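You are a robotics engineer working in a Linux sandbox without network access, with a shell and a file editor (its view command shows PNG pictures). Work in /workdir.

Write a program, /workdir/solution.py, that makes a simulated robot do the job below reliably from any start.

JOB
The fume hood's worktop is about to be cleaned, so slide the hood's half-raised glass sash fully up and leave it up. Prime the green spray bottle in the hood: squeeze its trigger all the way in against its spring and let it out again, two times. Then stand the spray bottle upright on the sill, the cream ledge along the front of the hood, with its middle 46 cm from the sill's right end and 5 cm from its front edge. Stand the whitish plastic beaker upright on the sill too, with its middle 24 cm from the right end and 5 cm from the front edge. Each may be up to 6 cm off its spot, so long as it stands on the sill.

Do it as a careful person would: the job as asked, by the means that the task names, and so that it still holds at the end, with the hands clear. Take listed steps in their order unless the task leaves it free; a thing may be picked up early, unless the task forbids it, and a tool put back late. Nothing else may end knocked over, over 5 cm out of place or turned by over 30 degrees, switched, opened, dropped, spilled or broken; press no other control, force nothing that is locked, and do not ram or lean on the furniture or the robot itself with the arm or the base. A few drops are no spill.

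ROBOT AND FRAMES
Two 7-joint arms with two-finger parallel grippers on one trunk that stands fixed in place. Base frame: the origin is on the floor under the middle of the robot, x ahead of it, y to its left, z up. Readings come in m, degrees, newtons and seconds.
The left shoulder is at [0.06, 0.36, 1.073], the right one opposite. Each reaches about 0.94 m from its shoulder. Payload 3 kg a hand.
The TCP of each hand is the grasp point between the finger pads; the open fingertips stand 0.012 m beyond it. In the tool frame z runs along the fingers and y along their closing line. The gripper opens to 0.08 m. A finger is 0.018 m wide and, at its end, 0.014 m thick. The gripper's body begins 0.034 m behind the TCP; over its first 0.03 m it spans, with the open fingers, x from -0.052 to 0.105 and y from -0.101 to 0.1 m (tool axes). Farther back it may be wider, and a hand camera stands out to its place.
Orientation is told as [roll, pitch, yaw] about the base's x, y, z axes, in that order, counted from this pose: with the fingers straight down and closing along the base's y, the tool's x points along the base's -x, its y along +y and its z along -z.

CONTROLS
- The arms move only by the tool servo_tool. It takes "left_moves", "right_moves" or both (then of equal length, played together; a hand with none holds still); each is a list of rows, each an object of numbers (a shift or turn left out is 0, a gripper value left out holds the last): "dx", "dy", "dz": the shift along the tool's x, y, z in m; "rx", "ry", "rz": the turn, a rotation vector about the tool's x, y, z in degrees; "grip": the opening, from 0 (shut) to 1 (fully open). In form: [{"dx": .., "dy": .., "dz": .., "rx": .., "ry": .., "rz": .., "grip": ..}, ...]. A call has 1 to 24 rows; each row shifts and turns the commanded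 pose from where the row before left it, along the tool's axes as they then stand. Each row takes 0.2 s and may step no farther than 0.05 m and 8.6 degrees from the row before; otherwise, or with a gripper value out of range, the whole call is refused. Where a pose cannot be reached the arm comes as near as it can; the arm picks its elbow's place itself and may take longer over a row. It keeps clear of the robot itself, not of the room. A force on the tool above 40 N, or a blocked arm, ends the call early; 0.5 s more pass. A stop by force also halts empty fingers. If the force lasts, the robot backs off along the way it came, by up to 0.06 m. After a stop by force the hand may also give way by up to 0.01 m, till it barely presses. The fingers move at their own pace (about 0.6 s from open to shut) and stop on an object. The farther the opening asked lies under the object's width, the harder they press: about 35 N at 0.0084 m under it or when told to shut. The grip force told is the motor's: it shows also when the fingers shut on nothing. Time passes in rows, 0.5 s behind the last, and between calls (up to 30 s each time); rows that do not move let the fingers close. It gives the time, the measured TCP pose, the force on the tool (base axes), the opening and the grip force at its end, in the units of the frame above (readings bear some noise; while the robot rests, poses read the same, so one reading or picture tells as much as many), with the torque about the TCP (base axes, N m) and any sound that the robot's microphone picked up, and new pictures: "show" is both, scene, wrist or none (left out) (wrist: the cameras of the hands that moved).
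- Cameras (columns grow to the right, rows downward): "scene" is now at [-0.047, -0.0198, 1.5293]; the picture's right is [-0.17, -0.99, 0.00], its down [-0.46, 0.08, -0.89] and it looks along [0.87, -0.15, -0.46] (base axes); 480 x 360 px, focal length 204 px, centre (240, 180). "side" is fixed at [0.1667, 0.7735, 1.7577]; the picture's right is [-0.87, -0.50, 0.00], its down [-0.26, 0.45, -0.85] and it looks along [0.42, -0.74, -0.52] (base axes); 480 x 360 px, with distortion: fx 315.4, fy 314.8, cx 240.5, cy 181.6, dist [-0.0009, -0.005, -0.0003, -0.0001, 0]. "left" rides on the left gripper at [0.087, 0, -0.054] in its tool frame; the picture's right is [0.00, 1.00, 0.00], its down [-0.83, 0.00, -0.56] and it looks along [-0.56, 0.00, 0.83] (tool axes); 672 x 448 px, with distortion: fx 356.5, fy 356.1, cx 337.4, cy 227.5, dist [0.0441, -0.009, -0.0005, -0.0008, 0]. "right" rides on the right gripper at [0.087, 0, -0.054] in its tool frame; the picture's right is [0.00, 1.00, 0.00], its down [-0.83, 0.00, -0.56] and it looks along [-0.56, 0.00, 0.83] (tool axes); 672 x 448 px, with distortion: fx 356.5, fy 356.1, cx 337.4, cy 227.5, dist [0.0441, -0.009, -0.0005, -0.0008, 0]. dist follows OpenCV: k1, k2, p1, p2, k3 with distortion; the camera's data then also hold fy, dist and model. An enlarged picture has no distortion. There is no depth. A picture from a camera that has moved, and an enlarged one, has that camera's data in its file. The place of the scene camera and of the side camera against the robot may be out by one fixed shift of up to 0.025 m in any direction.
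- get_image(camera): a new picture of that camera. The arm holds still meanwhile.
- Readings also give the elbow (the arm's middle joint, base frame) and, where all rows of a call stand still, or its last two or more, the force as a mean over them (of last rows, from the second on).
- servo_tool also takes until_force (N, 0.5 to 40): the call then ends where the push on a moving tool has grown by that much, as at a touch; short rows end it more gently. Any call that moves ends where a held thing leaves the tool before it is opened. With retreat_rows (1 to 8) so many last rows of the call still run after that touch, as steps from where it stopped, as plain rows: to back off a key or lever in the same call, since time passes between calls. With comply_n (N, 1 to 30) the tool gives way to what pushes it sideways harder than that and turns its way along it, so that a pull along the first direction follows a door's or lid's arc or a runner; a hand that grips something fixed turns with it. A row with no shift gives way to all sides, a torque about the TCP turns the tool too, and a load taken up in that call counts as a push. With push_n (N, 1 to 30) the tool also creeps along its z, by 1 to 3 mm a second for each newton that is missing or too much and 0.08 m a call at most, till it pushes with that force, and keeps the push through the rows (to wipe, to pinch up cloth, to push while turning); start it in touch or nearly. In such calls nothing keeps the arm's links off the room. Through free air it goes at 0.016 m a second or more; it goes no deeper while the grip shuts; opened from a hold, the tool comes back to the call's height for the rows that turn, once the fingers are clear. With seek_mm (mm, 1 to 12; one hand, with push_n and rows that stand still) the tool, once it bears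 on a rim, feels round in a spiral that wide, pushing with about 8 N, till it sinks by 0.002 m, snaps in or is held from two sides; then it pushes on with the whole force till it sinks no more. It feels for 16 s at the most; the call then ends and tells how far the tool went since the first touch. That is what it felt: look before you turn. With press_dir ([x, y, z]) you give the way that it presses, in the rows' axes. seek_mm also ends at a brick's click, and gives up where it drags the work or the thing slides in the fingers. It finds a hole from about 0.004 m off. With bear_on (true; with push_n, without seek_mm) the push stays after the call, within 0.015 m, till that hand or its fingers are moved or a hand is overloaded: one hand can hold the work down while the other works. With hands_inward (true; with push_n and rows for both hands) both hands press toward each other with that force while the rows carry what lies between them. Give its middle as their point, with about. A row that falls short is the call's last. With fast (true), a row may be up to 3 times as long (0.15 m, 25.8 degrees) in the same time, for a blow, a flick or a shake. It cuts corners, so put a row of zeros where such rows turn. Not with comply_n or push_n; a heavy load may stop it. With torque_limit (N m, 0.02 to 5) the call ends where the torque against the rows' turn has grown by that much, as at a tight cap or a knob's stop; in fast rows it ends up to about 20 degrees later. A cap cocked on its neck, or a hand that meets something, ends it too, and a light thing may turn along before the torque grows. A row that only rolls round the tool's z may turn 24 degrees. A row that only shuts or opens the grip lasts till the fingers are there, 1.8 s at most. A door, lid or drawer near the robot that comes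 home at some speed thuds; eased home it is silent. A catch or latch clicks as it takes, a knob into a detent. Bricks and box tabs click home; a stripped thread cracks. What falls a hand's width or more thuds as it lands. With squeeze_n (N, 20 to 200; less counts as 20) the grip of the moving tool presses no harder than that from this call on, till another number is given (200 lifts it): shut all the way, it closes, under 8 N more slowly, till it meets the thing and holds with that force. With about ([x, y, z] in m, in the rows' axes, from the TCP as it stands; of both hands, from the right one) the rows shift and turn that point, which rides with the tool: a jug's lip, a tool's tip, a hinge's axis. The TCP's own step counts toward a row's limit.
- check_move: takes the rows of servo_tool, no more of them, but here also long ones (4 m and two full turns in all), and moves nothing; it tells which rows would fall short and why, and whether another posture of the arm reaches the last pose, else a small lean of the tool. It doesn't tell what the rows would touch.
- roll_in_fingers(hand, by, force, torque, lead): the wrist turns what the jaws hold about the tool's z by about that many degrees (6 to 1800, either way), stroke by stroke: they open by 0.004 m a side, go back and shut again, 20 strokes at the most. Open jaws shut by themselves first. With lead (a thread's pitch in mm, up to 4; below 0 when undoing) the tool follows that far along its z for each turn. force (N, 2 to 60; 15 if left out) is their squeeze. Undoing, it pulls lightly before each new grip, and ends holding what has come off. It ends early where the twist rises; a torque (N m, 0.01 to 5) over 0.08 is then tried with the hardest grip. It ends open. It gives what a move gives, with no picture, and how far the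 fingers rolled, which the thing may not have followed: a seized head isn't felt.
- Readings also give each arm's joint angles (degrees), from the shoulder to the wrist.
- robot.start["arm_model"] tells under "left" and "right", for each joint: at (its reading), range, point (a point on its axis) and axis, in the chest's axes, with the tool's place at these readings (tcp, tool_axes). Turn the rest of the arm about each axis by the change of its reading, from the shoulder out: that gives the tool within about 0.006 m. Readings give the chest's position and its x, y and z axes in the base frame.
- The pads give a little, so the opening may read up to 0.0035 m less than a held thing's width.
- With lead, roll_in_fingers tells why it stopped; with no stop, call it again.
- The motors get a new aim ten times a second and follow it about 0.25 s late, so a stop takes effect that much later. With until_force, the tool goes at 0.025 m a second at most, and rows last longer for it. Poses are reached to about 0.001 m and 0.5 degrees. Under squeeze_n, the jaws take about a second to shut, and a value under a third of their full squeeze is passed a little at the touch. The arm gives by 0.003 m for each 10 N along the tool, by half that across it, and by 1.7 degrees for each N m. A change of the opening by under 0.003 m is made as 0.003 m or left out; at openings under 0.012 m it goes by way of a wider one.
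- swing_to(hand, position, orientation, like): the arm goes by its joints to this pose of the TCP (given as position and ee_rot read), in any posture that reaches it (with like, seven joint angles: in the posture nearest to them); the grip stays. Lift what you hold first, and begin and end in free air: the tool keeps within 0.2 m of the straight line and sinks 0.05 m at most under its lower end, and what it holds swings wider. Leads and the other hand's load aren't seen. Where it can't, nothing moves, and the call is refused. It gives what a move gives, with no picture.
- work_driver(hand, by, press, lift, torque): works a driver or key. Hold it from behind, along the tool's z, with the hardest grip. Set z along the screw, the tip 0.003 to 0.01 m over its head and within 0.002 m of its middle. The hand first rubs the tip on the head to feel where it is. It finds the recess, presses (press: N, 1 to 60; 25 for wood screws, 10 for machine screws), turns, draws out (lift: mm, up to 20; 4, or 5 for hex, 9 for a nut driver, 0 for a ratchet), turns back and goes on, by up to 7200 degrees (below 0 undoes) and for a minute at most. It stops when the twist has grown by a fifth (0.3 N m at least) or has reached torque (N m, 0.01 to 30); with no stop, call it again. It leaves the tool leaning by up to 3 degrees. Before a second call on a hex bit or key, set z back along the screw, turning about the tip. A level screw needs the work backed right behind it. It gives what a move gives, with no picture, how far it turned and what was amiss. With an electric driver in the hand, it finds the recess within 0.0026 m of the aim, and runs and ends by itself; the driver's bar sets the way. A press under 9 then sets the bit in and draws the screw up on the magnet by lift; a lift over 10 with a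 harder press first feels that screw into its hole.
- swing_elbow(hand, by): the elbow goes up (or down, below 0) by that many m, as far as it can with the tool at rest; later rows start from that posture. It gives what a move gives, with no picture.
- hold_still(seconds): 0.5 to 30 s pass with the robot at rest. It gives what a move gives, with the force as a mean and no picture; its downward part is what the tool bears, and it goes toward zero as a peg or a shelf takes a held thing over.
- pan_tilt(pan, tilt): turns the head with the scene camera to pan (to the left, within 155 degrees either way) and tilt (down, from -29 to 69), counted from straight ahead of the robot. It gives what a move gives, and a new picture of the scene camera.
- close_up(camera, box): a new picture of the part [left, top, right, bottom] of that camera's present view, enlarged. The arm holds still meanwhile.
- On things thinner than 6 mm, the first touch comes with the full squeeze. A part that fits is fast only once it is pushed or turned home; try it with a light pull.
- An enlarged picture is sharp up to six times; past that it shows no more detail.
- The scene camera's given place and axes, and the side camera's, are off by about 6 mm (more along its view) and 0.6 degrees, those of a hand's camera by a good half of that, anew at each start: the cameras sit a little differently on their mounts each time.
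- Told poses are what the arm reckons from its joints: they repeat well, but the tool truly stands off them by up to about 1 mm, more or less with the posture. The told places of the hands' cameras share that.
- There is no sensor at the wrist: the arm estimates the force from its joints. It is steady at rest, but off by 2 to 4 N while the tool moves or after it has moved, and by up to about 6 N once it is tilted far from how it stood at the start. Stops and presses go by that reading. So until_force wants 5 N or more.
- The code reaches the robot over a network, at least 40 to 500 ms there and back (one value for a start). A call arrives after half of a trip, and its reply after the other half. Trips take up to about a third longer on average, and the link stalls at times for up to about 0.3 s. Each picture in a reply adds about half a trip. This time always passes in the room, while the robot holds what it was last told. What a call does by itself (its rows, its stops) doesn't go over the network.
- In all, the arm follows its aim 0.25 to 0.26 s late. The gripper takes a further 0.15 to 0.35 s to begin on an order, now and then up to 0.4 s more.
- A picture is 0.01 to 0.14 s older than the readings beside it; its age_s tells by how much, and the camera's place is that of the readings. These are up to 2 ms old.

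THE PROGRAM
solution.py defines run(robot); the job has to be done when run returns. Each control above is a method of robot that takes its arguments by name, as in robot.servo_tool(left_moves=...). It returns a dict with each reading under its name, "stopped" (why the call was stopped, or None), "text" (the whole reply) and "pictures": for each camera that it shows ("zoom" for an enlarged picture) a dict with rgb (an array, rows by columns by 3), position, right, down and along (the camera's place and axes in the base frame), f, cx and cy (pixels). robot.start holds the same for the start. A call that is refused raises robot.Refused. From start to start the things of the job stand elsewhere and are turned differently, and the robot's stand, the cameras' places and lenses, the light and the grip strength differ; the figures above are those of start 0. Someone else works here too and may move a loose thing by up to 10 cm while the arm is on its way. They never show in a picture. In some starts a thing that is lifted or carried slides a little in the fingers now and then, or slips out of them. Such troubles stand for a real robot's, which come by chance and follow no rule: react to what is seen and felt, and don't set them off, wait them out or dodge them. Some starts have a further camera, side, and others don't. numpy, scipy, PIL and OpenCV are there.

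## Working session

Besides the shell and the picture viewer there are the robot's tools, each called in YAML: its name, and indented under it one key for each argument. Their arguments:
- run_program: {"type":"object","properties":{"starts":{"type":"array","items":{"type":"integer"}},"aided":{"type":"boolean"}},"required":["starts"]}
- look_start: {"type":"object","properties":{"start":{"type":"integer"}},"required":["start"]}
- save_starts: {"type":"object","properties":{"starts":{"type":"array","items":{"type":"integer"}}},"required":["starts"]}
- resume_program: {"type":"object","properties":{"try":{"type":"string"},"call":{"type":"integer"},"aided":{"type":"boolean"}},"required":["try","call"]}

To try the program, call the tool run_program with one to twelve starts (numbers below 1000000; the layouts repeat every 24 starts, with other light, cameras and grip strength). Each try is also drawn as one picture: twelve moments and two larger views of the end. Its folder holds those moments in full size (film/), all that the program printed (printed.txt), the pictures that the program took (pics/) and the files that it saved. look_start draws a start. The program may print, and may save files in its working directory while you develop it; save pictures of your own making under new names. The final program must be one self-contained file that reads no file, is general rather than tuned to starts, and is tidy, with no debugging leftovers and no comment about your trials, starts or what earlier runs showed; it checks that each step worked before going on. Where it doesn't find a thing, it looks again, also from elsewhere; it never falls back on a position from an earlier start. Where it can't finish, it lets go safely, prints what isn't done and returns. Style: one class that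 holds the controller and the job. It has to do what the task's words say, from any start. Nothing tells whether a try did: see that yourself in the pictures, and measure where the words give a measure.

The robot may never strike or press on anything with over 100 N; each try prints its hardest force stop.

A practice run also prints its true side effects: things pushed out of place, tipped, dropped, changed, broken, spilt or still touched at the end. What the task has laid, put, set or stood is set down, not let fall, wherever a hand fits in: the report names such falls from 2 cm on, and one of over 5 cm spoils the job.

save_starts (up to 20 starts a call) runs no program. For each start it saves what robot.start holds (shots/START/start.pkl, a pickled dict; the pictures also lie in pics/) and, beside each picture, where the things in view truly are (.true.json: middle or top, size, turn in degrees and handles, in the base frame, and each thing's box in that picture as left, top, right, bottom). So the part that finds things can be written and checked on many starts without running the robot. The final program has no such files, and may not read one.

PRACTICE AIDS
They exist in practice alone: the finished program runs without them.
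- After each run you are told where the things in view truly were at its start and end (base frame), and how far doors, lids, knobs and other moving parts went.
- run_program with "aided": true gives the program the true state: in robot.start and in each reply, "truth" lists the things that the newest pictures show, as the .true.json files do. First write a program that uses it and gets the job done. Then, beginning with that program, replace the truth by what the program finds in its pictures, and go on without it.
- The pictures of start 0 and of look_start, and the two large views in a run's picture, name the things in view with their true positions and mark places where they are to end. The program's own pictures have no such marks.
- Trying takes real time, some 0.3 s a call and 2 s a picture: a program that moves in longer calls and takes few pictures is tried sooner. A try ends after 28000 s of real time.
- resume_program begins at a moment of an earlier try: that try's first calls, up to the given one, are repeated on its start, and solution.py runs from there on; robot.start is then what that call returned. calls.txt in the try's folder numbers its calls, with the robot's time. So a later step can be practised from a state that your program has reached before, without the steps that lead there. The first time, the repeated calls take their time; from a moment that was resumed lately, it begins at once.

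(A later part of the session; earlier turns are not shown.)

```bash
                targets[:, :3, :3] = targets[:, :3, :3] @ Rotation.from_rotvec(part * twist[live]).as_matrix()
                joints[live], short = self.solve(targets, joints[live], 3)
                gaps = self.clearance(joints[live], avoid, None if loads is None else np.array(loads)[live])
                least[live] = np.minimum(least[live], np.where(short < 0.001, gaps, -1))
            starts = ends
        return least

    @staticmethod
    def pick_best(costs, clearances):
        """The index of the cheapest choice, a tight one costing more; None if none is clear."""
        total = np.array(costs, float) + 20 * np.maximum(0, 1 - clearances / GOOD_CLEARANCE) ** 2
        total[clearances < MIN_CLEARANCE] = np.inf
        return int(total.argmin()) if np.isfinite(total).any() else None

    # ------------------------------------------------------------------ moving

    def move(self, *targets, step=0.035, turn=7.0, opening=None, **options):
        """Move the tool through these poses in straight lines; gives why it stopped, or None."""
        rows, here = [], self.commanded[self.hand]
        for target in targets:
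            target = self.hood @ target
            distance, angle = gap_between(here, target)
            count = int(max(distance / step, angle / turn)) + 1
            twist = Rotation.from_matrix(here[:3, :3].T @ target[:3, :3]).as_rotvec(degrees=True) / count
            axes = here[:3, :3]
            for _ in range(count):
                shift = axes.T @ (target[:3, 3] - here[:3, 3]) / count
                rows.append(dict(zip(("dx", "dy", "dz", "rx", "ry", "rz"), map(float, (*shift, *twist)))))
                axes = axes @ Rotation.from_rotvec(twist, degrees=True).as_matrix()
            here = target
        if opening is not None:
            rows[0]["grip"] = opening / FULL_OPENING
        for first in range(0, len(rows), 24):
            stopped = self.call("servo_tool", **{self.hand + "_moves": rows[first:first + 24]}, **options)["stopped"]
            if stopped:
                self.commanded[self.hand] = self.measured(self.hand)
                return stopped
        self.commanded[self.hand] = here
        return None

    def reach(self, *targets, **options):
        """Move through free air and make sure that the tool arrives."""
        stopped = self.move(*targets, **options)
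        distance, angle = gap_between(self.tool, targets[-1])
        if not stopped and (distance > 0.003 or angle > 1.5):
            self.commanded[self.hand] = self.measured(self.hand)
            stopped = self.move(targets[-1])
            distance, angle = gap_between(self.tool, targets[-1])
        if stopped or distance > 0.005 or angle > 2.5:
            raise RuntimeError(f"the {self.hand} hand did not get where it should: {stopped or 'it fell short'}")

    def grip(self, opening, **options):
        """Drive the jaws to an opening; gives the width that they come to."""
        if self.call("servo_tool", **{self.hand + "_moves": [{"grip": opening / FULL_OPENING}]}, **options)["stopped"]:
            self.commanded[self.hand] = self.measured(self.hand)
        return self.width

    def swing(self, target, roll=0):
        """Take the working posture at a pose in front of the hood."""
        seed = LEVEL_POSTURE + [heading_of(self.hood) * (1 if self.hand == "right" else -1), 0, 0, 0, 0, 0, roll]
        joints, short = self.solve(target[None], np.radians(seed)[None], 40)
        if short[0] > 0.001 or self.clearance(joints, ["sash"])[0] < GOOD_CLEARANCE:
            return False
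        goal = self.hood @ target
        with warnings.catch_warnings():
            warnings.simplefilter("ignore")     # level fingers are at these angles' gimbal lock
            angles = Rotation.from_matrix(goal[:3, :3] @ FINGERS_DOWN).as_euler("xyz", degrees=True)
        try:
            self.call("swing_to", hand=self.hand, position=goal[:3, 3].tolist(), orientation=angles.tolist(),
                      like=np.degrees(joints[0]).tolist())
        except self.robot.Refused:
            return False
        self.commanded[self.hand] = self.measured(self.hand)
        return gap_between(self.tool, target)[0] < 0.01

    def choose(self, costs, legs, detours=True):
        """Pick one of many like paths; gives its index and the poses to pass on the way to its start."""
        here = self.tool
        ways = [[], [backed(here, 0.06)], [aimed((-0.04, 0.27, 1.2), -15, 15)], [aimed((-0.02, 0.3, 1.27), -5, 40)]]
        for way in ways if detours else ways[:1]:
            lead = [([via] * len(costs), legs[0][1], None) for via in way]
            best = self.pick_best(costs, self.rehearse(lead + legs))
            if best is not None:
                return best, way
        return None, None

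    def park(self, hand):
        """Move an idle hand aside, before its own shoulder."""
        working, self.hand = self.hand, hand
        side = 1 if hand == "left" else -1
        self.move(np.linalg.inv(self.hood) @ pose((0.27, 0.42 * side, 1.5), FINGERS_DOWN), step=0.045)
        self.hand = working

E
cat > src/4_job.py <<'E'
    # ------------------------------------------------------------------ the sash

    def raise_sash(self):
        """Pull the sash up by its right handle until it meets its stop, and see that it stays there."""
        for _ in range(3):
            handle = self.find_handle()
            hold = aimed(handle + [0.001, 0, 0], 0, 0, 90)
            if not any(self.swing(backed(hold, back), roll=90) for back in (0.11, 0.08, 0.06)):
                raise RuntimeError("the sash's handle is out of reach")
            self.grip(0.045)
            self.move(backed(hold, 0.025))
            self.move(hold, until_force=10)
            if 0.003 < self.grip(0) < 0.015:
                top = self.pull_up()
            else:
                top = None
            self.grip(0.045)
            self.reach(backed(self.tool, 0.07))
            if top is not None:
                self.sash_edge = top - RAIL_HEIGHT / 2
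                if self.sash_is_at(top):
                    return
        raise RuntimeError("the sash did not go up or did not stay up")

    def pull_up(self):
        """Raise the held handle until it stops twice at the same height; gives that height, or None."""
        start = self.tool
        self.move(shifted(start, [0, 0, 0.012]), step=0.006)
        last = -1.0
        for _ in range(10):
            height = self.tool[2, 3]
            stopped = self.move(shifted(start, [0, 0, height - start[2, 3] + 0.1]), step=0.005, until_force=14)
            height = self.tool[2, 3]
            if not 0.003 < self.width < 0.015:
                return None
            if stopped and abs(height - last) < 0.003:
                return height
            last = height if stopped else -1.0
        return None

    # ------------------------------------------------------------------ taking and setting down

    def grips_on(self, name, kind):
        """The ways to grip a thing as it stands: (cost, tool pose) for each."""
        thing, grips = self.things[name], []
        nozzle = heading_of(thing)
        if kind == "neck":          # level, under the trigger, which must not point at the palm
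            for heading in range(-70, 41, 5):
                off = abs(wrap(nozzle - heading - 180))
                if off >= 45:
                    grips.append((max(0, 55 - off) / 2, backed(aimed(apply(thing, (0, 0, NECK_GRIP)), heading, 0), 0.004)))
        elif kind == "head":        # steeply, on the flat sides, with the nozzle toward the robot
            for off in (0, -8, -16, -24, 8):
                heading = wrap(nozzle - 180 + off)
                if abs(heading) < 80:
                    grips.append((8 + abs(off), aimed(apply(thing, (0.008, 0, HEAD_GRIP)), heading, 60)))
        elif kind == "trigger":     # one pad on the trigger and the other behind the collar
            middle = apply(thing, ((TRIGGER_OUT - COLLAR_RADIUS) / 2, 0, TRIGGER_GRIP))
            for side, off in itertools.product((90, -90), range(-12, 13, 3)):
                heading = wrap(nozzle + side + off)
                if abs(heading) < 80:
                    grips.append((abs(off), backed(aimed(middle, heading, 3), 0.002)))
        else:                       # round the beaker, below its rim
            for heading, pitch in itertools.product(range(-40, 61, 10), (15, 30, 45, 60)):
                middle = apply(thing, (0, 0, BEAKER_GRIP + 0.008 * pitch / 45))
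                grips.append((abs(pitch - 30) / 5, backed(aimed(middle, heading, pitch), 0.006)))
        return grips

    def plan(self, name, choices):
        """Pick the best of these choices for a thing that the arm can do with room to spare.

        A choice is (cost, kind of grip, tool pose at the grip, the thing's poses on its way).
        """
        if not choices:
            return None
        thing = self.things[name]
        everything = ["sash", "bottle", "beaker"]
        others = [other for other in everything if other != name]
        holds = [hold for _, _, hold, _ in choices]
        legs = [([backed(hold, 0.1) for hold in holds], everything, None), (holds, others, None)]
        in_hand = [np.linalg.inv(hold) @ thing for hold in holds]
        loads = [placed_balls(frame, BOTTLE_BALLS if name == "bottle" else BEAKER_BALLS) for frame in in_hand]
        stages = len(choices[0][3])
        for stage in range(stages):
            tools = [way[stage] @ np.linalg.inv(frame) for (_, _, _, way), frame in zip(choices, in_hand)]
            legs.append((tools, others, loads if 0 < stage < stages - 1 else None))
        legs.append(([backed(tool, 0.08) for tool in legs[-1][0]], others, None))
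        best, detour = self.choose([cost for cost, _, _, _ in choices], legs)
        if best is None:
            return None
        _, kind, hold, way = choices[best]
        return SimpleNamespace(name=name, kind=kind, detour=detour, hold=hold,
                               way=[stage @ np.linalg.inv(in_hand[best]) for stage in way])

    def close_in(self, plan, opening):
        """Bring the open jaws round the thing, after a last look; False if it is not as planned."""
        planned = self.things[plan.name]
        self.reach(*plan.detour, backed(plan.hold, 0.1), opening=opening)
        seen = self.glance(plan.name)
        if seen is None:
            return False
        level = plan.hold[2, 3] - planned[2, 3]
        shift = apply(seen, (0, 0, level)) - apply(planned, (0, 0, level))
        if np.linalg.norm(shift) > 0.008 or (plan.name == "bottle" and abs(wrap(heading_of(seen) - heading_of(planned))) > 6):
            return False
        plan.hold = shifted(plan.hold, shift * [1, 1, 0])
        self.reach(backed(plan.hold, 0.07), backed(plan.hold, 0.02), step=0.02)
        if self.move(plan.hold, step=0.005, until_force=8):
            self.withdraw()
            return False
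        return True

    def withdraw(self):
        here = np.linalg.inv(self.hood) @ self.commanded[self.hand]
        self.reach(backed(here, 0.015), backed(here, 0.08), step=0.018)

    def carry(self, plan):
        """Take a thing, carry it along its way and set it down; False if it wasn't brought there."""
        opening, (least, most), squeeze = {"neck": (0.06, (0.02, 0.042), 200), "head": (0.06, (0.015, 0.036), 200),
                                           "wall": (0.08, (0.045, 0.068), 20)}[plan.kind]
        if not self.close_in(plan, opening):
            return False
        arrived = least < self.grip(0, squeeze_n=squeeze) < most
        if arrived:
            self.holding = plan.name
            *way, rest = plan.way
            way[0] = shifted(plan.hold, [0, 0, way[0][2, 3] - plan.hold[2, 3]])
            arrived = not self.move(*way, step=0.015, turn=4) and self.width > least
            if arrived:
                self.set_down(rest)
        self.release(opening)
        return arrived

    def set_down(self, rest):
        """Lower the held thing until it bears."""
        return self.move(shifted(rest, [0, 0, -0.005]), step=0.002, until_force=6)

    def release(self, opening):
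        self.grip(opening)
        self.holding = None
        self.withdraw()

    @staticmethod
    def moved_to(thing, hold, spot, floor, heading):
        """The thing's pose when the hand that holds it has turned to a heading and put it on a spot."""
        turn = heading - np.degrees(np.arctan2(hold[1, 2], hold[0, 2]))
        return pose((*spot, floor), turned("z", turn) @ thing[:3, :3])

    # ------------------------------------------------------------------ the bottle

    def prime_bottle(self):
        """Turn the bottle on the worktop until the jaws can span its trigger, then squeeze that."""
        turns = 0
        for _ in range(10):
            bottle = self.find("bottle")
            plan = None
            if lean_of(bottle) < 3:
                plan = self.plan("bottle", [(cost, "trigger", hold, []) for cost, hold in self.grips_on("bottle", "trigger")])
            if plan is None:
                self.turn_bottle(TURNING_SPOTS[turns // 2 % len(TURNING_SPOTS)])
                turns += 1
            elif self.close_in(plan, FULL_OPENING):
                self.squeeze_trigger(plan.hold)
                self.withdraw()
                if self.squeezes >= SQUEEZES:
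                    return
        raise RuntimeError(f"the trigger was squeezed only {self.squeezes} times")

    def turn_bottle(self, spot):
        """Lift the bottle a little and turn it toward lying across the way that the hand comes in."""
        bottle, choices = self.things["bottle"], []
        for kind, headings in (("neck", range(-55, 1, 5)), ("head", range(-85, 11, 5))):
            for (cost, hold), heading in itertools.product(self.grips_on("bottle", kind), headings):
                rest = self.moved_to(bottle, hold, spot, WORKTOP, heading)
                nozzle = heading_of(rest) if kind == "neck" else heading + 180
                left_to_turn = abs(wrap(2 * (nozzle - 65))) / 2
                lift = [0, 0, max(bottle[2, 3], WORKTOP) + 0.012]
                way = [shifted(stage, lift - stage[:3, 3] * [0, 0, 1]) for stage in (bottle, rest)] + [rest]
                choices.append((cost + max(left_to_turn, 10) + left_to_turn / 10, kind, hold, way))
        plan = self.plan("bottle", choices)
        if plan is None:
            raise RuntimeError("the bottle can't be gripped where it stands")
        self.carry(plan)

    def squeeze_trigger(self, hold):
        """Squeeze the trigger home and let it out, with the pad behind the collar keeping its place."""
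        toward_nozzle = hold[:3, 1] * np.sign(hold[:3, 1] @ self.things["bottle"][:3, 0])
        home = shifted(hold, -toward_nozzle * (TRIGGER_OUT - TRIGGER_IN) / 2)
        free, pressed = COLLAR_RADIUS + TRIGGER_OUT, COLLAR_RADIUS + TRIGGER_IN
        while self.squeezes < SQUEEZES:
            self.grip(free + 0.006, squeeze_n=200)
            self.move(home, step=0.0035, opening=0)
            width = self.grip(0)
            self.move(hold, step=0.0035, opening=FULL_OPENING)
            if self.grip(FULL_OPENING) < free + 0.005 or abs(width - pressed) > 0.004:
                return
            self.squeezes += 1

    # ------------------------------------------------------------------ the sill

    def stand_on_sill(self, name, spot):
        """Bring a thing to its spot on the sill, until it is seen to stand there."""
        for _ in range(6):
            thing = self.find(name)
            if self.stands_on(thing, spot):
                return
            plan = self.plan_to_sill(name, spot)
            if plan is None:
                raise RuntimeError(f"there is no clear way to bring the {name} to its spot")
            self.carry(plan)
        raise RuntimeError(f"the {name} does not stand on its spot")

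    @staticmethod
    def stands_on(thing, spot):
        return (np.linalg.norm(thing[:2, 3] - spot) < SPOT_TOLERANCE and abs(thing[2, 3] - SILL) < 0.008
                and abs(thing[0, 3] - SILL_DEPTH / 2) < 0.02 and lean_of(thing) < 6)

    def plan_to_sill(self, name, spot):
        """Plan a low way along the sill, or failing that one over whatever stands in it."""
        thing, kind = self.things[name], "neck" if name == "bottle" else "wall"
        for height, lane, slack in ((0.02, 0.04, 0), (0.02, 0.03, -0.02), (0.02, 0.03, 0.02), (0.11, 0.04, 0)):
            choices = []
            for (cost, hold), heading in itertools.product(self.grips_on(name, kind), range(-30, 51, 10)):
                rest = self.moved_to(thing, hold, (spot[0] - 0.003, spot[1] + slack), SILL, heading)
                lifted = shifted(thing, [0, 0, SILL + height - thing[2, 3]])
                swing = Rotation.from_matrix(rest[:3, :3] @ thing[:3, :3].T)
                out = pose((lane, thing[1, 3] + 0.15 * (rest[1, 3] - thing[1, 3]), SILL + height),
                           Rotation.from_rotvec(swing.as_rotvec() / 2).as_matrix() @ thing[:3, :3])
                along = pose((lane, rest[1, 3], SILL + height), rest[:3, :3])
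                across = abs(wrap(2 * (heading_of(rest) - 90))) / 4 if name == "bottle" else 0
                choices.append((cost + across + np.degrees(swing.magnitude()) / 10, kind, hold,
                                [lifted, out, along, shifted(rest, [0, 0, 0.016]), rest]))
            plan = self.plan(name, choices)
            if plan is not None:
                return plan
        return None

    # ------------------------------------------------------------------ the whole job

    def run(self):
        steps = [("raising the sash", self.raise_sash),
                 ("priming the spray bottle", self.prime_bottle),
                 ("standing the spray bottle on the sill", lambda: self.stand_on_sill("bottle", BOTTLE_SPOT)),
                 ("standing the beaker on the sill", lambda: self.stand_on_sill("beaker", BEAKER_SPOT))]
        try:
            self.find_hood()
            self.park("left")
            while steps:
                steps[0][1]()
                steps.pop(0)
            print("The job is done.")
        except (RuntimeError, self.robot.Refused) as trouble:
            print(f"Stopped because {trouble}. Not done: {', '.join(name for name, _ in steps)}.")


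def run(robot):
    HoodJob(robot).run()
E
cat > src/3_stub.py <<'E'
    # ---- dev stubs
    def tru(self, name):
        t = self.robot.truth_db[name]
        if name == "hood sill":
            yaw = t["yaw"] + 90
            o = np.array(t["top"]) - turned("z", yaw) @ [0.059, 0.41, 0]
            return pose((o[0], o[1], 0), turned("z", yaw))
        if name == "hood sash":
            return apply(np.linalg.inv(self.hood), t["handles"][0])
        if name == "bench cleaner bottle":
            c = np.array(t["centre"]) + turned("z", t["yaw"]) @ [0.0085, 0, 0]
            return np.linalg.inv(self.hood) @ pose((c[0], c[1], t["foot_top_z"][0]), turned("z", t["yaw"] + 180))
        c = t["centre"]
        return np.linalg.inv(self.hood) @ pose((c[0], c[1], t["foot_top_z"][0]), np.eye(3))

    def snap(self, tag):
        p = self.call("get_image", camera=self.hand)["pictures"][self.hand]
        self.robot.log(tag, p, self)

    def find_hood(self):
        self.hood = self.tru("hood sill")

    def find_handle(self):
        h = self.tru("hood sash")
        self.sash_edge = h[2] - RAIL_HEIGHT / 2
        return h

    def sash_is_at(self, top):
        self.snap("sash")
        return True

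    def glance(self, name):
        self.snap("glance " + name)
        self.things["bottle"], self.things["beaker"] = self.tru("bench cleaner bottle"), self.tru("plastic beaker")
        return self.things[name]

    def find(self, name):
        first = name not in self.things
        self.things["bottle"], self.things["beaker"] = self.tru("bench cleaner bottle"), self.tru("plastic beaker")
        if first:
            self.view(np.array([0.14, 0.2, 1.0]), -5, 45, 0.36)
            self.snap("find1")
            self.view(np.array([0.14, 0.2, 1.0]), -35, 35, 0.33)
        elif name == "beaker":
            self.view(self.things[name][:3, 3] + [0, 0, 0.08], 10, 50, 0.3)
        self.snap("find " + name)
        self.things["bottle"], self.things["beaker"] = self.tru("bench cleaner bottle"), self.tru("plastic beaker")
        return self.things[name]

    def view(self, target, heading, elevation, distance):
        """Point the hand's camera at a place, from as near to the wished side as the arm can."""
        costs, tools = [], []
        for turn, rise, farther in itertools.product((0, -12, 12, -24), (0, 10, 20, -10), (0, -0.05, 0.05)):
            ray = aimed(target, heading + turn, elevation + rise)[:3, 2]
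            tool = aimed(target - (distance + farther) * ray, heading + turn, elevation + rise - CAMERA_DIP + 6)
            tools.append(shifted(tool, -tool[:3, :3] @ CAMERA_PLACE))
            costs.append(abs(turn) + abs(rise) + 150 * abs(farther))
        best, detour = self.choose(costs, [(tools, ["sash", "bottle", "beaker"], None)])
        if best is not None:
            self.reach(*detour, tools[best], step=0.045, turn=8, opening=FULL_OPENING)
        return best is not None

E
cat > mock.py <<'E'
"kinematic stand-in for the robot: tests the planning logic only"
import sys,pickle,time,numpy as np,importlib.util
from base import Arm,rpy2R,R2rpy,rz,Rot
from kin import truth,hood_of
def load(parts):
    src=''.join(open('src/'+p).read() for p in parts); m={}; exec(compile(src,'sol','exec'),m); return m
def T(p,R):
    t=np.eye(4);t[:3,:3]=R;t[:3,3]=p;return t
class Mock:
    class Refused(Exception): pass
    def __init__(s,n,bottle=None,beaker=None,verbose=False):
        s.start=pickle.load(open(f'shots/{n}/start.pkl','rb')); s.truth_db=truth(n); s.v=verbose
        s.O,s.yaw=hood_of(s.truth_db); s.H=T(s.O,rz(s.yaw)); s.Hi=np.linalg.inv(s.H)
        s.arm={h:Arm(s.start['arm_model'][h],np.array(s.start['chest position'])) for h in('left','right')}
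        s.q={h:np.radians(s.start[h+'_joint angles']) for h in s.arm}; s.cmd={h:T(*s.arm[h].fk(s.q[h])[:2]) for h in s.arm}
        s.w={h:.08 for h in s.arm}; s.t=0; s.held=None; s.ev=[]
        b=s.truth_db['bench cleaner bottle']; c=np.array(b['centre'])+rz(b['yaw'])@[.0085,0,0]; k=s.truth_db['plastic beaker']['centre']
        s.obj={'bottle':T([c[0],c[1],.896],rz(b['yaw']+180)),'beaker':T([k[0],k[1],.896],np.eye(3))}
        if bottle is not None: s.obj['bottle']=s.H@T([*bottle[:2],.918 if bottle[0]<.09 else .896],rz(bottle[2]))
        if beaker is not None: s.obj['beaker']=s.H@T([*beaker,.918 if beaker[0]<.09 else .896],np.eye(3))
        s.handle=np.array(s.truth_db['hood sash']['handles'][0]); s.sync()
    def sync(s):
        B=s.obj['bottle']; y=np.degrees(np.arctan2(B[1,0],B[0,0]))-180
        s.truth_db['bench cleaner bottle']=dict(centre=B[:3,3]+B[:3,0]*.0085,yaw=y,foot_top_z=[B[2,3]])
        s.truth_db['plastic beaker']=dict(centre=s.obj['beaker'][:3,3],foot_top_z=[s.obj['beaker'][2,3]]); s.truth_db['hood sash']=dict(handles=[s.handle])
    def log(s,*a): pass
    def reply(s,stopped=None):
        s.sync(); o={'stopped':stopped,'t':s.t,'pictures':{'left':None,'right':None}}
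        for h in s.arm:
            p,R,_,_=s.arm[h].fk(s.q[h]); o.update({h+'_position':p,h+'_ee_rot':R2rpy(R),h+'_joint angles':np.degrees(s.q[h]),h+'_width':s.w[h],h+'_ft_force':[0,0,0]})
        return o
    def get_image(s,camera): s.t+=.2; return s.reply()
    def hold_still(s,seconds): s.t+=seconds; return s.reply()
    def swing_to(s,hand,position,orientation,like):
        s.cmd[hand]=T(position,rpy2R(orientation)); s.q[hand],e=s.arm[hand].ik(np.array(position),rpy2R(orientation),np.radians(like)); s.t+=3.5
        s.ev.append(f'swing{hand[0]}'); return s.reply()
    def desc(s,h):
        t=s.Hi@s.cmd[h]; return f"h{np.degrees(np.arctan2(t[1,2],t[0,2])):.0f}p{np.degrees(-np.arcsin(t[2,2])):.0f}"
    def setgrip(s,h,w):
        p=s.cmd[h][:3,3]
        if w>0:
            if s.held and s.held[0]!='trig':
                if s.held[0]!='sash':
                    o=s.Hi@s.obj[s.held[0]]; s.ev[-1]+=f">{s.desc(h)} n{np.degrees(np.arctan2(o[1,0],o[0,0]))%360:.0f}"+(f"@{o[0,3]:.3f},{o[1,3]:.3f}" if o[0,3]<.09 else '')
                    s.obj[s.held[0]][2,3]=.918 if o[0,3]<.09 else .896
            s.held=None; s.w[h]=w; return
        if s.held: return
        s.w[h]=0
        if np.linalg.norm(p-s.handle)<.01: s.held=('sash',); s.w[h]=.007
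        for n,o in s.obj.items():
            l=(np.linalg.inv(o)@s.cmd[h])[:3,3]
            if np.hypot(l[0],l[1])<.02:
                kind='wall' if n=='beaker' else 'neck' if l[2]<.15 else 'trig' if l[2]<.18 else 'head'
                s.w[h]={'wall':.06,'neck':.032,'trig':.0505,'head':.025}[kind]
                if kind=='head':
                    z=s.cmd[h][:3,2]; o[:3,:3]=rz(np.degrees(np.arctan2(z[1],z[0]))+180)
                s.held=('trig',) if kind=='trig' else (n,np.linalg.inv(s.cmd[h])@o); s.ev.append(f"{kind}{'L' if h=='left' else ''} {s.desc(h)}")
    def servo_tool(s,left_moves=None,right_moves=None,until_force=None,**k):
        h='left' if left_moves else 'right'; rows=left_moves or right_moves; assert len(rows)<=24; s.t+=.7
        for r in rows:
            d=np.array([r.get(a,0) for a in('dx','dy','dz')]); w=np.array([r.get(a,0) for a in('rx','ry','rz')])
            assert np.linalg.norm(d)<=.05 and np.linalg.norm(w)<=8.6
            s.t+=max(.2,np.linalg.norm(d)/.025 if until_force else 0)
            if 'grip' in r: s.setgrip(h,r['grip']*.08); s.t+=.5*(len(rows)==1)
            new=s.cmd[h]@T(d,Rot.from_rotvec(w,degrees=True).as_matrix())
            if s.held and s.held[0]=='sash':
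                if new[2,3]>1.467: return s.reply('force')
                s.handle[2]=new[2,3]
            elif s.held and s.held[0]!='trig':
                o=new@s.held[1]
                if o[2,3]<(.918 if (s.Hi@o)[0,3]<.09 else .896)-.002: return s.reply('force')
                s.obj[s.held[0]]=o
            s.cmd[h]=new; s.q[h],e=s.arm[h].ik(new[:3,3],new[:3,:3],s.q[h],10,0.03)
        if s.v: print('   ',h,(s.Hi@s.cmd[h])[:3,3].round(3),s.desc(h),np.degrees(s.q[h]).round())
        return s.reply()
if __name__=='__main__':
    m=load(['0_head.py','2_ctl.py','3_stub.py','4_job.py'])
    for n in (map(int,sys.argv[1:]) if sys.argv[1:] else range(24)):
        r=Mock(n,verbose=len(sys.argv)==2); t=time.process_time(); print(n,end=' '); m['run'](r); print(f'    sim {r.t:.0f}s cpu {time.process_time()-t:.1f}s',' | '.join(r.ev))
E
OMP_NUM_THREADS=1 python3 mock.py
```

```text
0 The job is done.
    sim 105s cpu 7.1s swingr | neck h-40p0>h-0p0 n229 | trig h-41p3 | trig h-41p3 | neck h-30p-0>h10p-0 n269@0.047,0.460 | wall h20p30>h20p30 n0@0.047,0.240
1 Stopped because the bottle can't be gripped where it stands. Not done: priming the spray bottle, standing the spray bottle on the sill, standing the beaker on the sill.
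    sim 31s cpu 6.9s swingr
2 The job is done.
    sim 105s cpu 7.5s swingr | neck h-50p0>h-5p0 n28 | trig h-56p3 | trig h-56p3 | neck h-40p-0>h20p-0 n88@0.047,0.460 | wall h10p30>h10p30 n360@0.047,0.240
3 The job is done.
    sim 123s cpu 9.3s swingr | head h-10p60>h-55p60 n125 | neck h-5p-0>h-55p-0 n75 | trig h-15p3 | trig h-15p3 | neck h-25p-0>h-10p-0 n90@0.047,0.460 | wall h20p30>h20p30 n0@0.047,0.240
4 The job is done.
    sim 105s cpu 6.4s swingr | neck h-50p0>h-5p0 n231 | trig h-39p3 | trig h-39p3 | neck h-30p-0>h10p-0 n271@0.047,0.460 | wall h20p30>h10p30 n350@0.047,0.240
5 The job is done.
    sim 106s cpu 7.3s swingr | neck h-60p0>h-5p0 n51 | trig h-39p3 | trig h-39p3 | neck h-10p-0>h30p-0 n91@0.047,0.460 | wall h10p30>h10p30 n0@0.047,0.240
6 The job is done.
    sim 106s cpu 7.2s swingr | neck h-55p0>h-0p0 n37 | trig h-53p3 | trig h-53p3 | neck h-30p-0>h20p-0 n87@0.047,0.460 | wall h20p30>h20p30 n0@0.047,0.240
7 The job is done.
    sim 120s cpu 10.5s swingr | neck h-10p0>h-55p0 n281 | neck h-0p-0>h-35p-0 n246 | trig h-24p3 | trig h-24p3 | neck h-25p-0>h-0p-0 n271@0.047,0.460 | wall h10p15>h10p15 n0@0.047,0.240
8 The job is done.
    sim 122s cpu 7.7s swingr | head h-18p60>h-50p60 n130 | neck h0p-0>h-55p-0 n75 | trig h-15p3 | trig h-15p3 | neck h-25p-0>h-10p-0 n90@0.047,0.460 | wall h10p30>h10p30 n0@0.047,0.240
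9 The job is done.
    sim 106s cpu 7.6s swingr | neck h-45p0>h-5p0 n55 | trig h-35p3 | trig h-35p3 | neck h-25p-0>h10p-0 n90@0.047,0.460 | wall h10p30>h10p30 n360@0.047,0.240
10 The job is done.
    sim 91s cpu 5.1s swingr | trig h-11p3 | trig h-11p3 | neck h-20p0>h-20p0 n88@0.047,0.460 | wall h20p30>h20p30 n360@0.047,0.240
11 The job is done.
    sim 90s cpu 4.8s swingr | trig h-5p3 | trig h-5p3 | neck h-15p0>h-20p0 n92@0.047,0.460 | wall h10p30>h10p30 n0@0.047,0.240
12 Stopped because the bottle can't be gripped where it stands. Not done: priming the spray bottle, standing the spray bottle on the sill, standing the beaker on the sill.
    sim 31s cpu 6.2s swingr
13 The job is done.
    sim 90s cpu 4.3s swingr | trig h-54p3 | trig h-54p3 | neck h-45p0>h20p0 n89@0.047,0.460 | wall h10p30>h10p30 n360@0.047,0.240
14 Stopped because the bottle can't be gripped where it stands. Not done: priming the spray bottle, standing the spray bottle on the sill, standing the beaker on the sill.
    sim 30s cpu 5.9s swingr
15 The job is done.
    sim 106s cpu 6.8s swingr | neck h-5p0>h-55p0 n268 | trig h-8p3 | trig h-8p3 | neck h-10p-0>h-10p-0 n268@0.047,0.460 | wall h20p30>h20p30 n360@0.047,0.240
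16 The job is done.
    sim 90s cpu 4.5s swingr | trig h-11p3 | trig h-11p3 | neck h-20p0>h-20p0 n91@0.047,0.460 | wall h10p30>h10p30 n360@0.047,0.240
17 The job is done.
    sim 105s cpu 5.9s swingr | neck h-40p0>h-0p0 n238 | trig h-32p3 | trig h-32p3 | neck h-20p-0>h10p-0 n268@0.047,0.460 | wall h20p30>h20p30 n0@0.047,0.240
18 The job is done.
    sim 105s cpu 7.2s swingr | neck h-45p0>h-0p0 n37 | trig h-53p3 | trig h-53p3 | neck h-30p-0>h20p-0 n87@0.047,0.460 | wall h20p30>h20p30 n360@0.047,0.240
19 Stopped because the bottle can't be gripped where it stands. Not done: priming the spray bottle, standing the spray bottle on the sill, standing the beaker on the sill.
    sim 30s cpu 6.4s swingr
20 The job is done.
    sim 91s cpu 5.1s swingr | trig h-47p3 | trig h-47p3 | neck h-25p0>h20p0 n88@0.047,0.460 | wall h10p30>h10p30 n360@0.047,0.240
21 The job is done.
    sim 106s cpu 7.3s swingr | neck h-60p0>h-5p0 n230 | trig h-40p3 | trig h-40p3 | neck h-30p-0>h10p-0 n270@0.047,0.460 | wall h20p30>h20p30 n0@0.047,0.240
22 The job is done.
    sim 106s cpu 6.4s swingr | neck h-50p0>h-10p0 n33 | trig h-54p3 | trig h-54p3 | neck h-35p-0>h20p-0 n88@0.047,0.460 | wall h10p30>h-0p30 n35@0.047,0.240
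23 The job is done.
    sim 106s cpu 7.2s swingr | neck h-50p0>h-0p0 n36 | trig h-54p3 | trig h-54p3 | neck h-25p-0>h30p-0 n91@0.047,0.460 | wall h10p30>h10p30 n0@0.047,0.240
```

```bash
cd /workdir; ls; ls src runs; wc -l src/* *.py; cat src/0_head.py
```

```text
base.py
e1.py
e2.py
e3.py
kin.py
mk.sh
mock.py
mont.py
ortho.py
pics
runs
shots
solution.py
src
start0
t1.py
t2.py
t3.py
t4.py
t5.py
tab.py
tmp
runs:
003_start10
004_start0
005_start0
006_start0

src:
0_head.py
2_ctl.py
3_stub.py
4_job.py
  113 src/0_head.py
  215 src/2_ctl.py
   62 src/3_stub.py
  257 src/4_job.py
  120 base.py
   14 e1.py
   28 e2.py
   22 e3.py
   53 kin.py
   79 mock.py
   11 mont.py
   27 ortho.py
  142 solution.py
   15 t1.py
   22 t2.py
   17 t3.py
   18 t4.py
   17 t5.py
    8 tab.py
 1240 total
"""Raise the fume hood's sash, prime the spray bottle, and stand it and the beaker on the sill.

All work is planned in the hood's frame: its origin is on the floor under the sill's front right
corner, x runs into the hood, y along the sill to the left and z up. Poses are 4 x 4 matrices.
Lengths are in metres and angles in degrees, except for the joint angles (radians).
"""
import itertools
import warnings
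from types import SimpleNamespace

import cv2
import numpy as np
from scipy.optimize import least_squares, minimize
from scipy.spatial.transform import Rotation

# The hood.
WORKTOP, SILL, SILL_DEPTH, SILL_FACE = 0.896, 0.918, 0.088, 0.043
HANDLE_X, HANDLE_LENGTH, RAIL_X, RAIL_HEIGHT = 0.014, 0.09, 0.038, 0.045
FIXTURES = [                                    # boxes to keep clear of: x, x, y, y, z, z
    (-0.016, 1, -1, 0.004, 0, 3),               # right wall and post
    (-0.06, 1, -1, -0.13, 0, 3),                # cabinet beside the hood
    (-0.065, 0, -0.097, -0.04, 1.148, 1.206),   # gas knob
    (-0.045, 0, -0.11, -0.05, 0.9, 0.99),       # plug
    (0, SILL_DEPTH, 0, 1.02, 0, SILL),          # sill
    (0, 1, 0, 1.02, 0, WORKTOP),                # worktop
    (0.163, 0.35, 0.208, 0.39, 0, 0.999),       # cooling bath
    (0.16, 0.3, 0.3, 0.38, 0, 1.035),           # its hoses
    (0.36, 1, 0, 0.25, 0, 1.2),                 # desiccator
    (0.11, 1, 0.52, 1.02, 0, 1.06),             # heating mantle
    (0.2, 1, 0.44, 1.02, 0, 1.5),               # stand and glassware
    (-0.1, 1, 0.7, 1.02, 0, 1.5),               # gas hose
    (-0.6, 0, 0.7, 1.5, 0, 1.05),               # box in front of the hood
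]
TURNING_SPOTS = [(0.145, 0.125), (0.145, 0.117), (0.16, 0.12)]   # free worktop beside the bath

# The job: where the two things are to stand (from the sill's front edge, from its right end).
BOTTLE_SPOT, BEAKER_SPOT, SPOT_TOLERANCE = (0.05, 0.46), (0.05, 0.24), 0.04
SQUEEZES = 2

# The spray bottle, about its axis and from its foot; the nozzle points along its x.
NECK_GRIP, TRIGGER_GRIP, HEAD_GRIP = 0.139, 0.163, 0.215
COLLAR_RADIUS, TRIGGER_OUT, TRIGGER_IN = 0.0165, 0.047, 0.034
BOTTLE_BALLS = ([(x, y, z, 0.012) for x in (-0.028, 0, 0.028) for y in (-0.014, 0.014)
                 for z in (0.012, 0.045, 0.075)] + [(0, 0, 0.1, 0.032), (0, 0, 0.145, 0.017)]
                + [(x, 0, z, 0.017) for x in (-0.024, 0.008, 0.042) for z in (0.17, 0.21)])

# The beaker.
BEAKER_HEIGHT, BEAKER_RIM, BEAKER_BASE, BEAKER_GRIP = 0.096, 0.0325, 0.026, 0.074
BEAKER_BALLS = ([(0.024 * np.cos(a), 0.024 * np.sin(a), 0.089, 0.009) for a in np.arange(12) * np.pi / 6]
                + [(0, 0, 0.065, 0.031), (0, 0, 0.027, 0.027)])

# The hand, in the tool's frame.
FULL_OPENING = 0.08
FINGERS_DOWN = np.diag([-1.0, 1.0, -1.0])
CAMERA_PLACE, CAMERA_DIP = np.array([0.087, 0, -0.054]), 34.0
HAND_BALLS = ([(0, 0, -0.23, 0.05), (0, 0, -0.19, 0.05), (0, 0, -0.14, 0.046), (0, 0.075, -0.13, 0.025),
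               (0, -0.08, -0.13, 0.025), (0.091, 0, -0.068, 0.02), (-0.034, 0, -0.062, 0.022)]
              + [(x, y, -0.045, 0.01) for x in (-0.011, 0.011) for y in np.linspace(-0.092, 0.092, 9)]
              + [(0, y, -0.085, 0.029) for y in np.linspace(-0.072, 0.072, 5)])
FINGER_BALLS = [(0, s * y, z, 0.011) for s in (-1, 1) for y, z in ((0.047, 0.002), (0.056, -0.024))]
LEVEL_POSTURE = np.array([35.0, 10.0, -15.0, 120.0, -130.0, 45.0, -35.0])   # elbow up, camera on top
MIN_CLEARANCE, GOOD_CLEARANCE = 0.005, 0.02


def wrap(angle):
    return (angle + 180) % 360 - 180


def turned(axis, angle):
    return Rotation.from_euler(axis, angle, degrees=True).as_matrix()


def pose(position, axes):
    result = np.eye(4)
    result[:3, :3], result[:3, 3] = axes, position
    return result


def apply(frame, points):
    return np.asarray(points, float) @ frame[:3, :3].T + frame[:3, 3]


def aimed(position, heading, pitch, roll=0):
    """The tool pose with the fingers along a heading, pitched down, and the camera on top."""
    return pose(position, turned("z", heading) @ turned("y", pitch - 90) @ FINGERS_DOWN @ turned("z", 180 + roll))


def backed(tool, distance):
    return pose(tool[:3, 3] - distance * tool[:3, 2], tool[:3, :3])


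def shifted(tool, shift):
    return pose(tool[:3, 3] + shift, tool[:3, :3])


def heading_of(frame):
    return np.degrees(np.arctan2(frame[1, 0], frame[0, 0]))


def lean_of(frame):
    return np.degrees(np.arccos(min(1.0, frame[2, 2])))


def gap_between(a, b):
    """How far two poses lie apart: the distance and the angle."""
    return (np.linalg.norm(a[:3, 3] - b[:3, 3]),
            np.degrees(Rotation.from_matrix(a[:3, :3].T @ b[:3, :3]).magnitude()))


def placed_balls(frame, balls):
    balls = np.array(balls)
    return np.column_stack([apply(frame, balls[:, :3]), balls[:, 3]])
```

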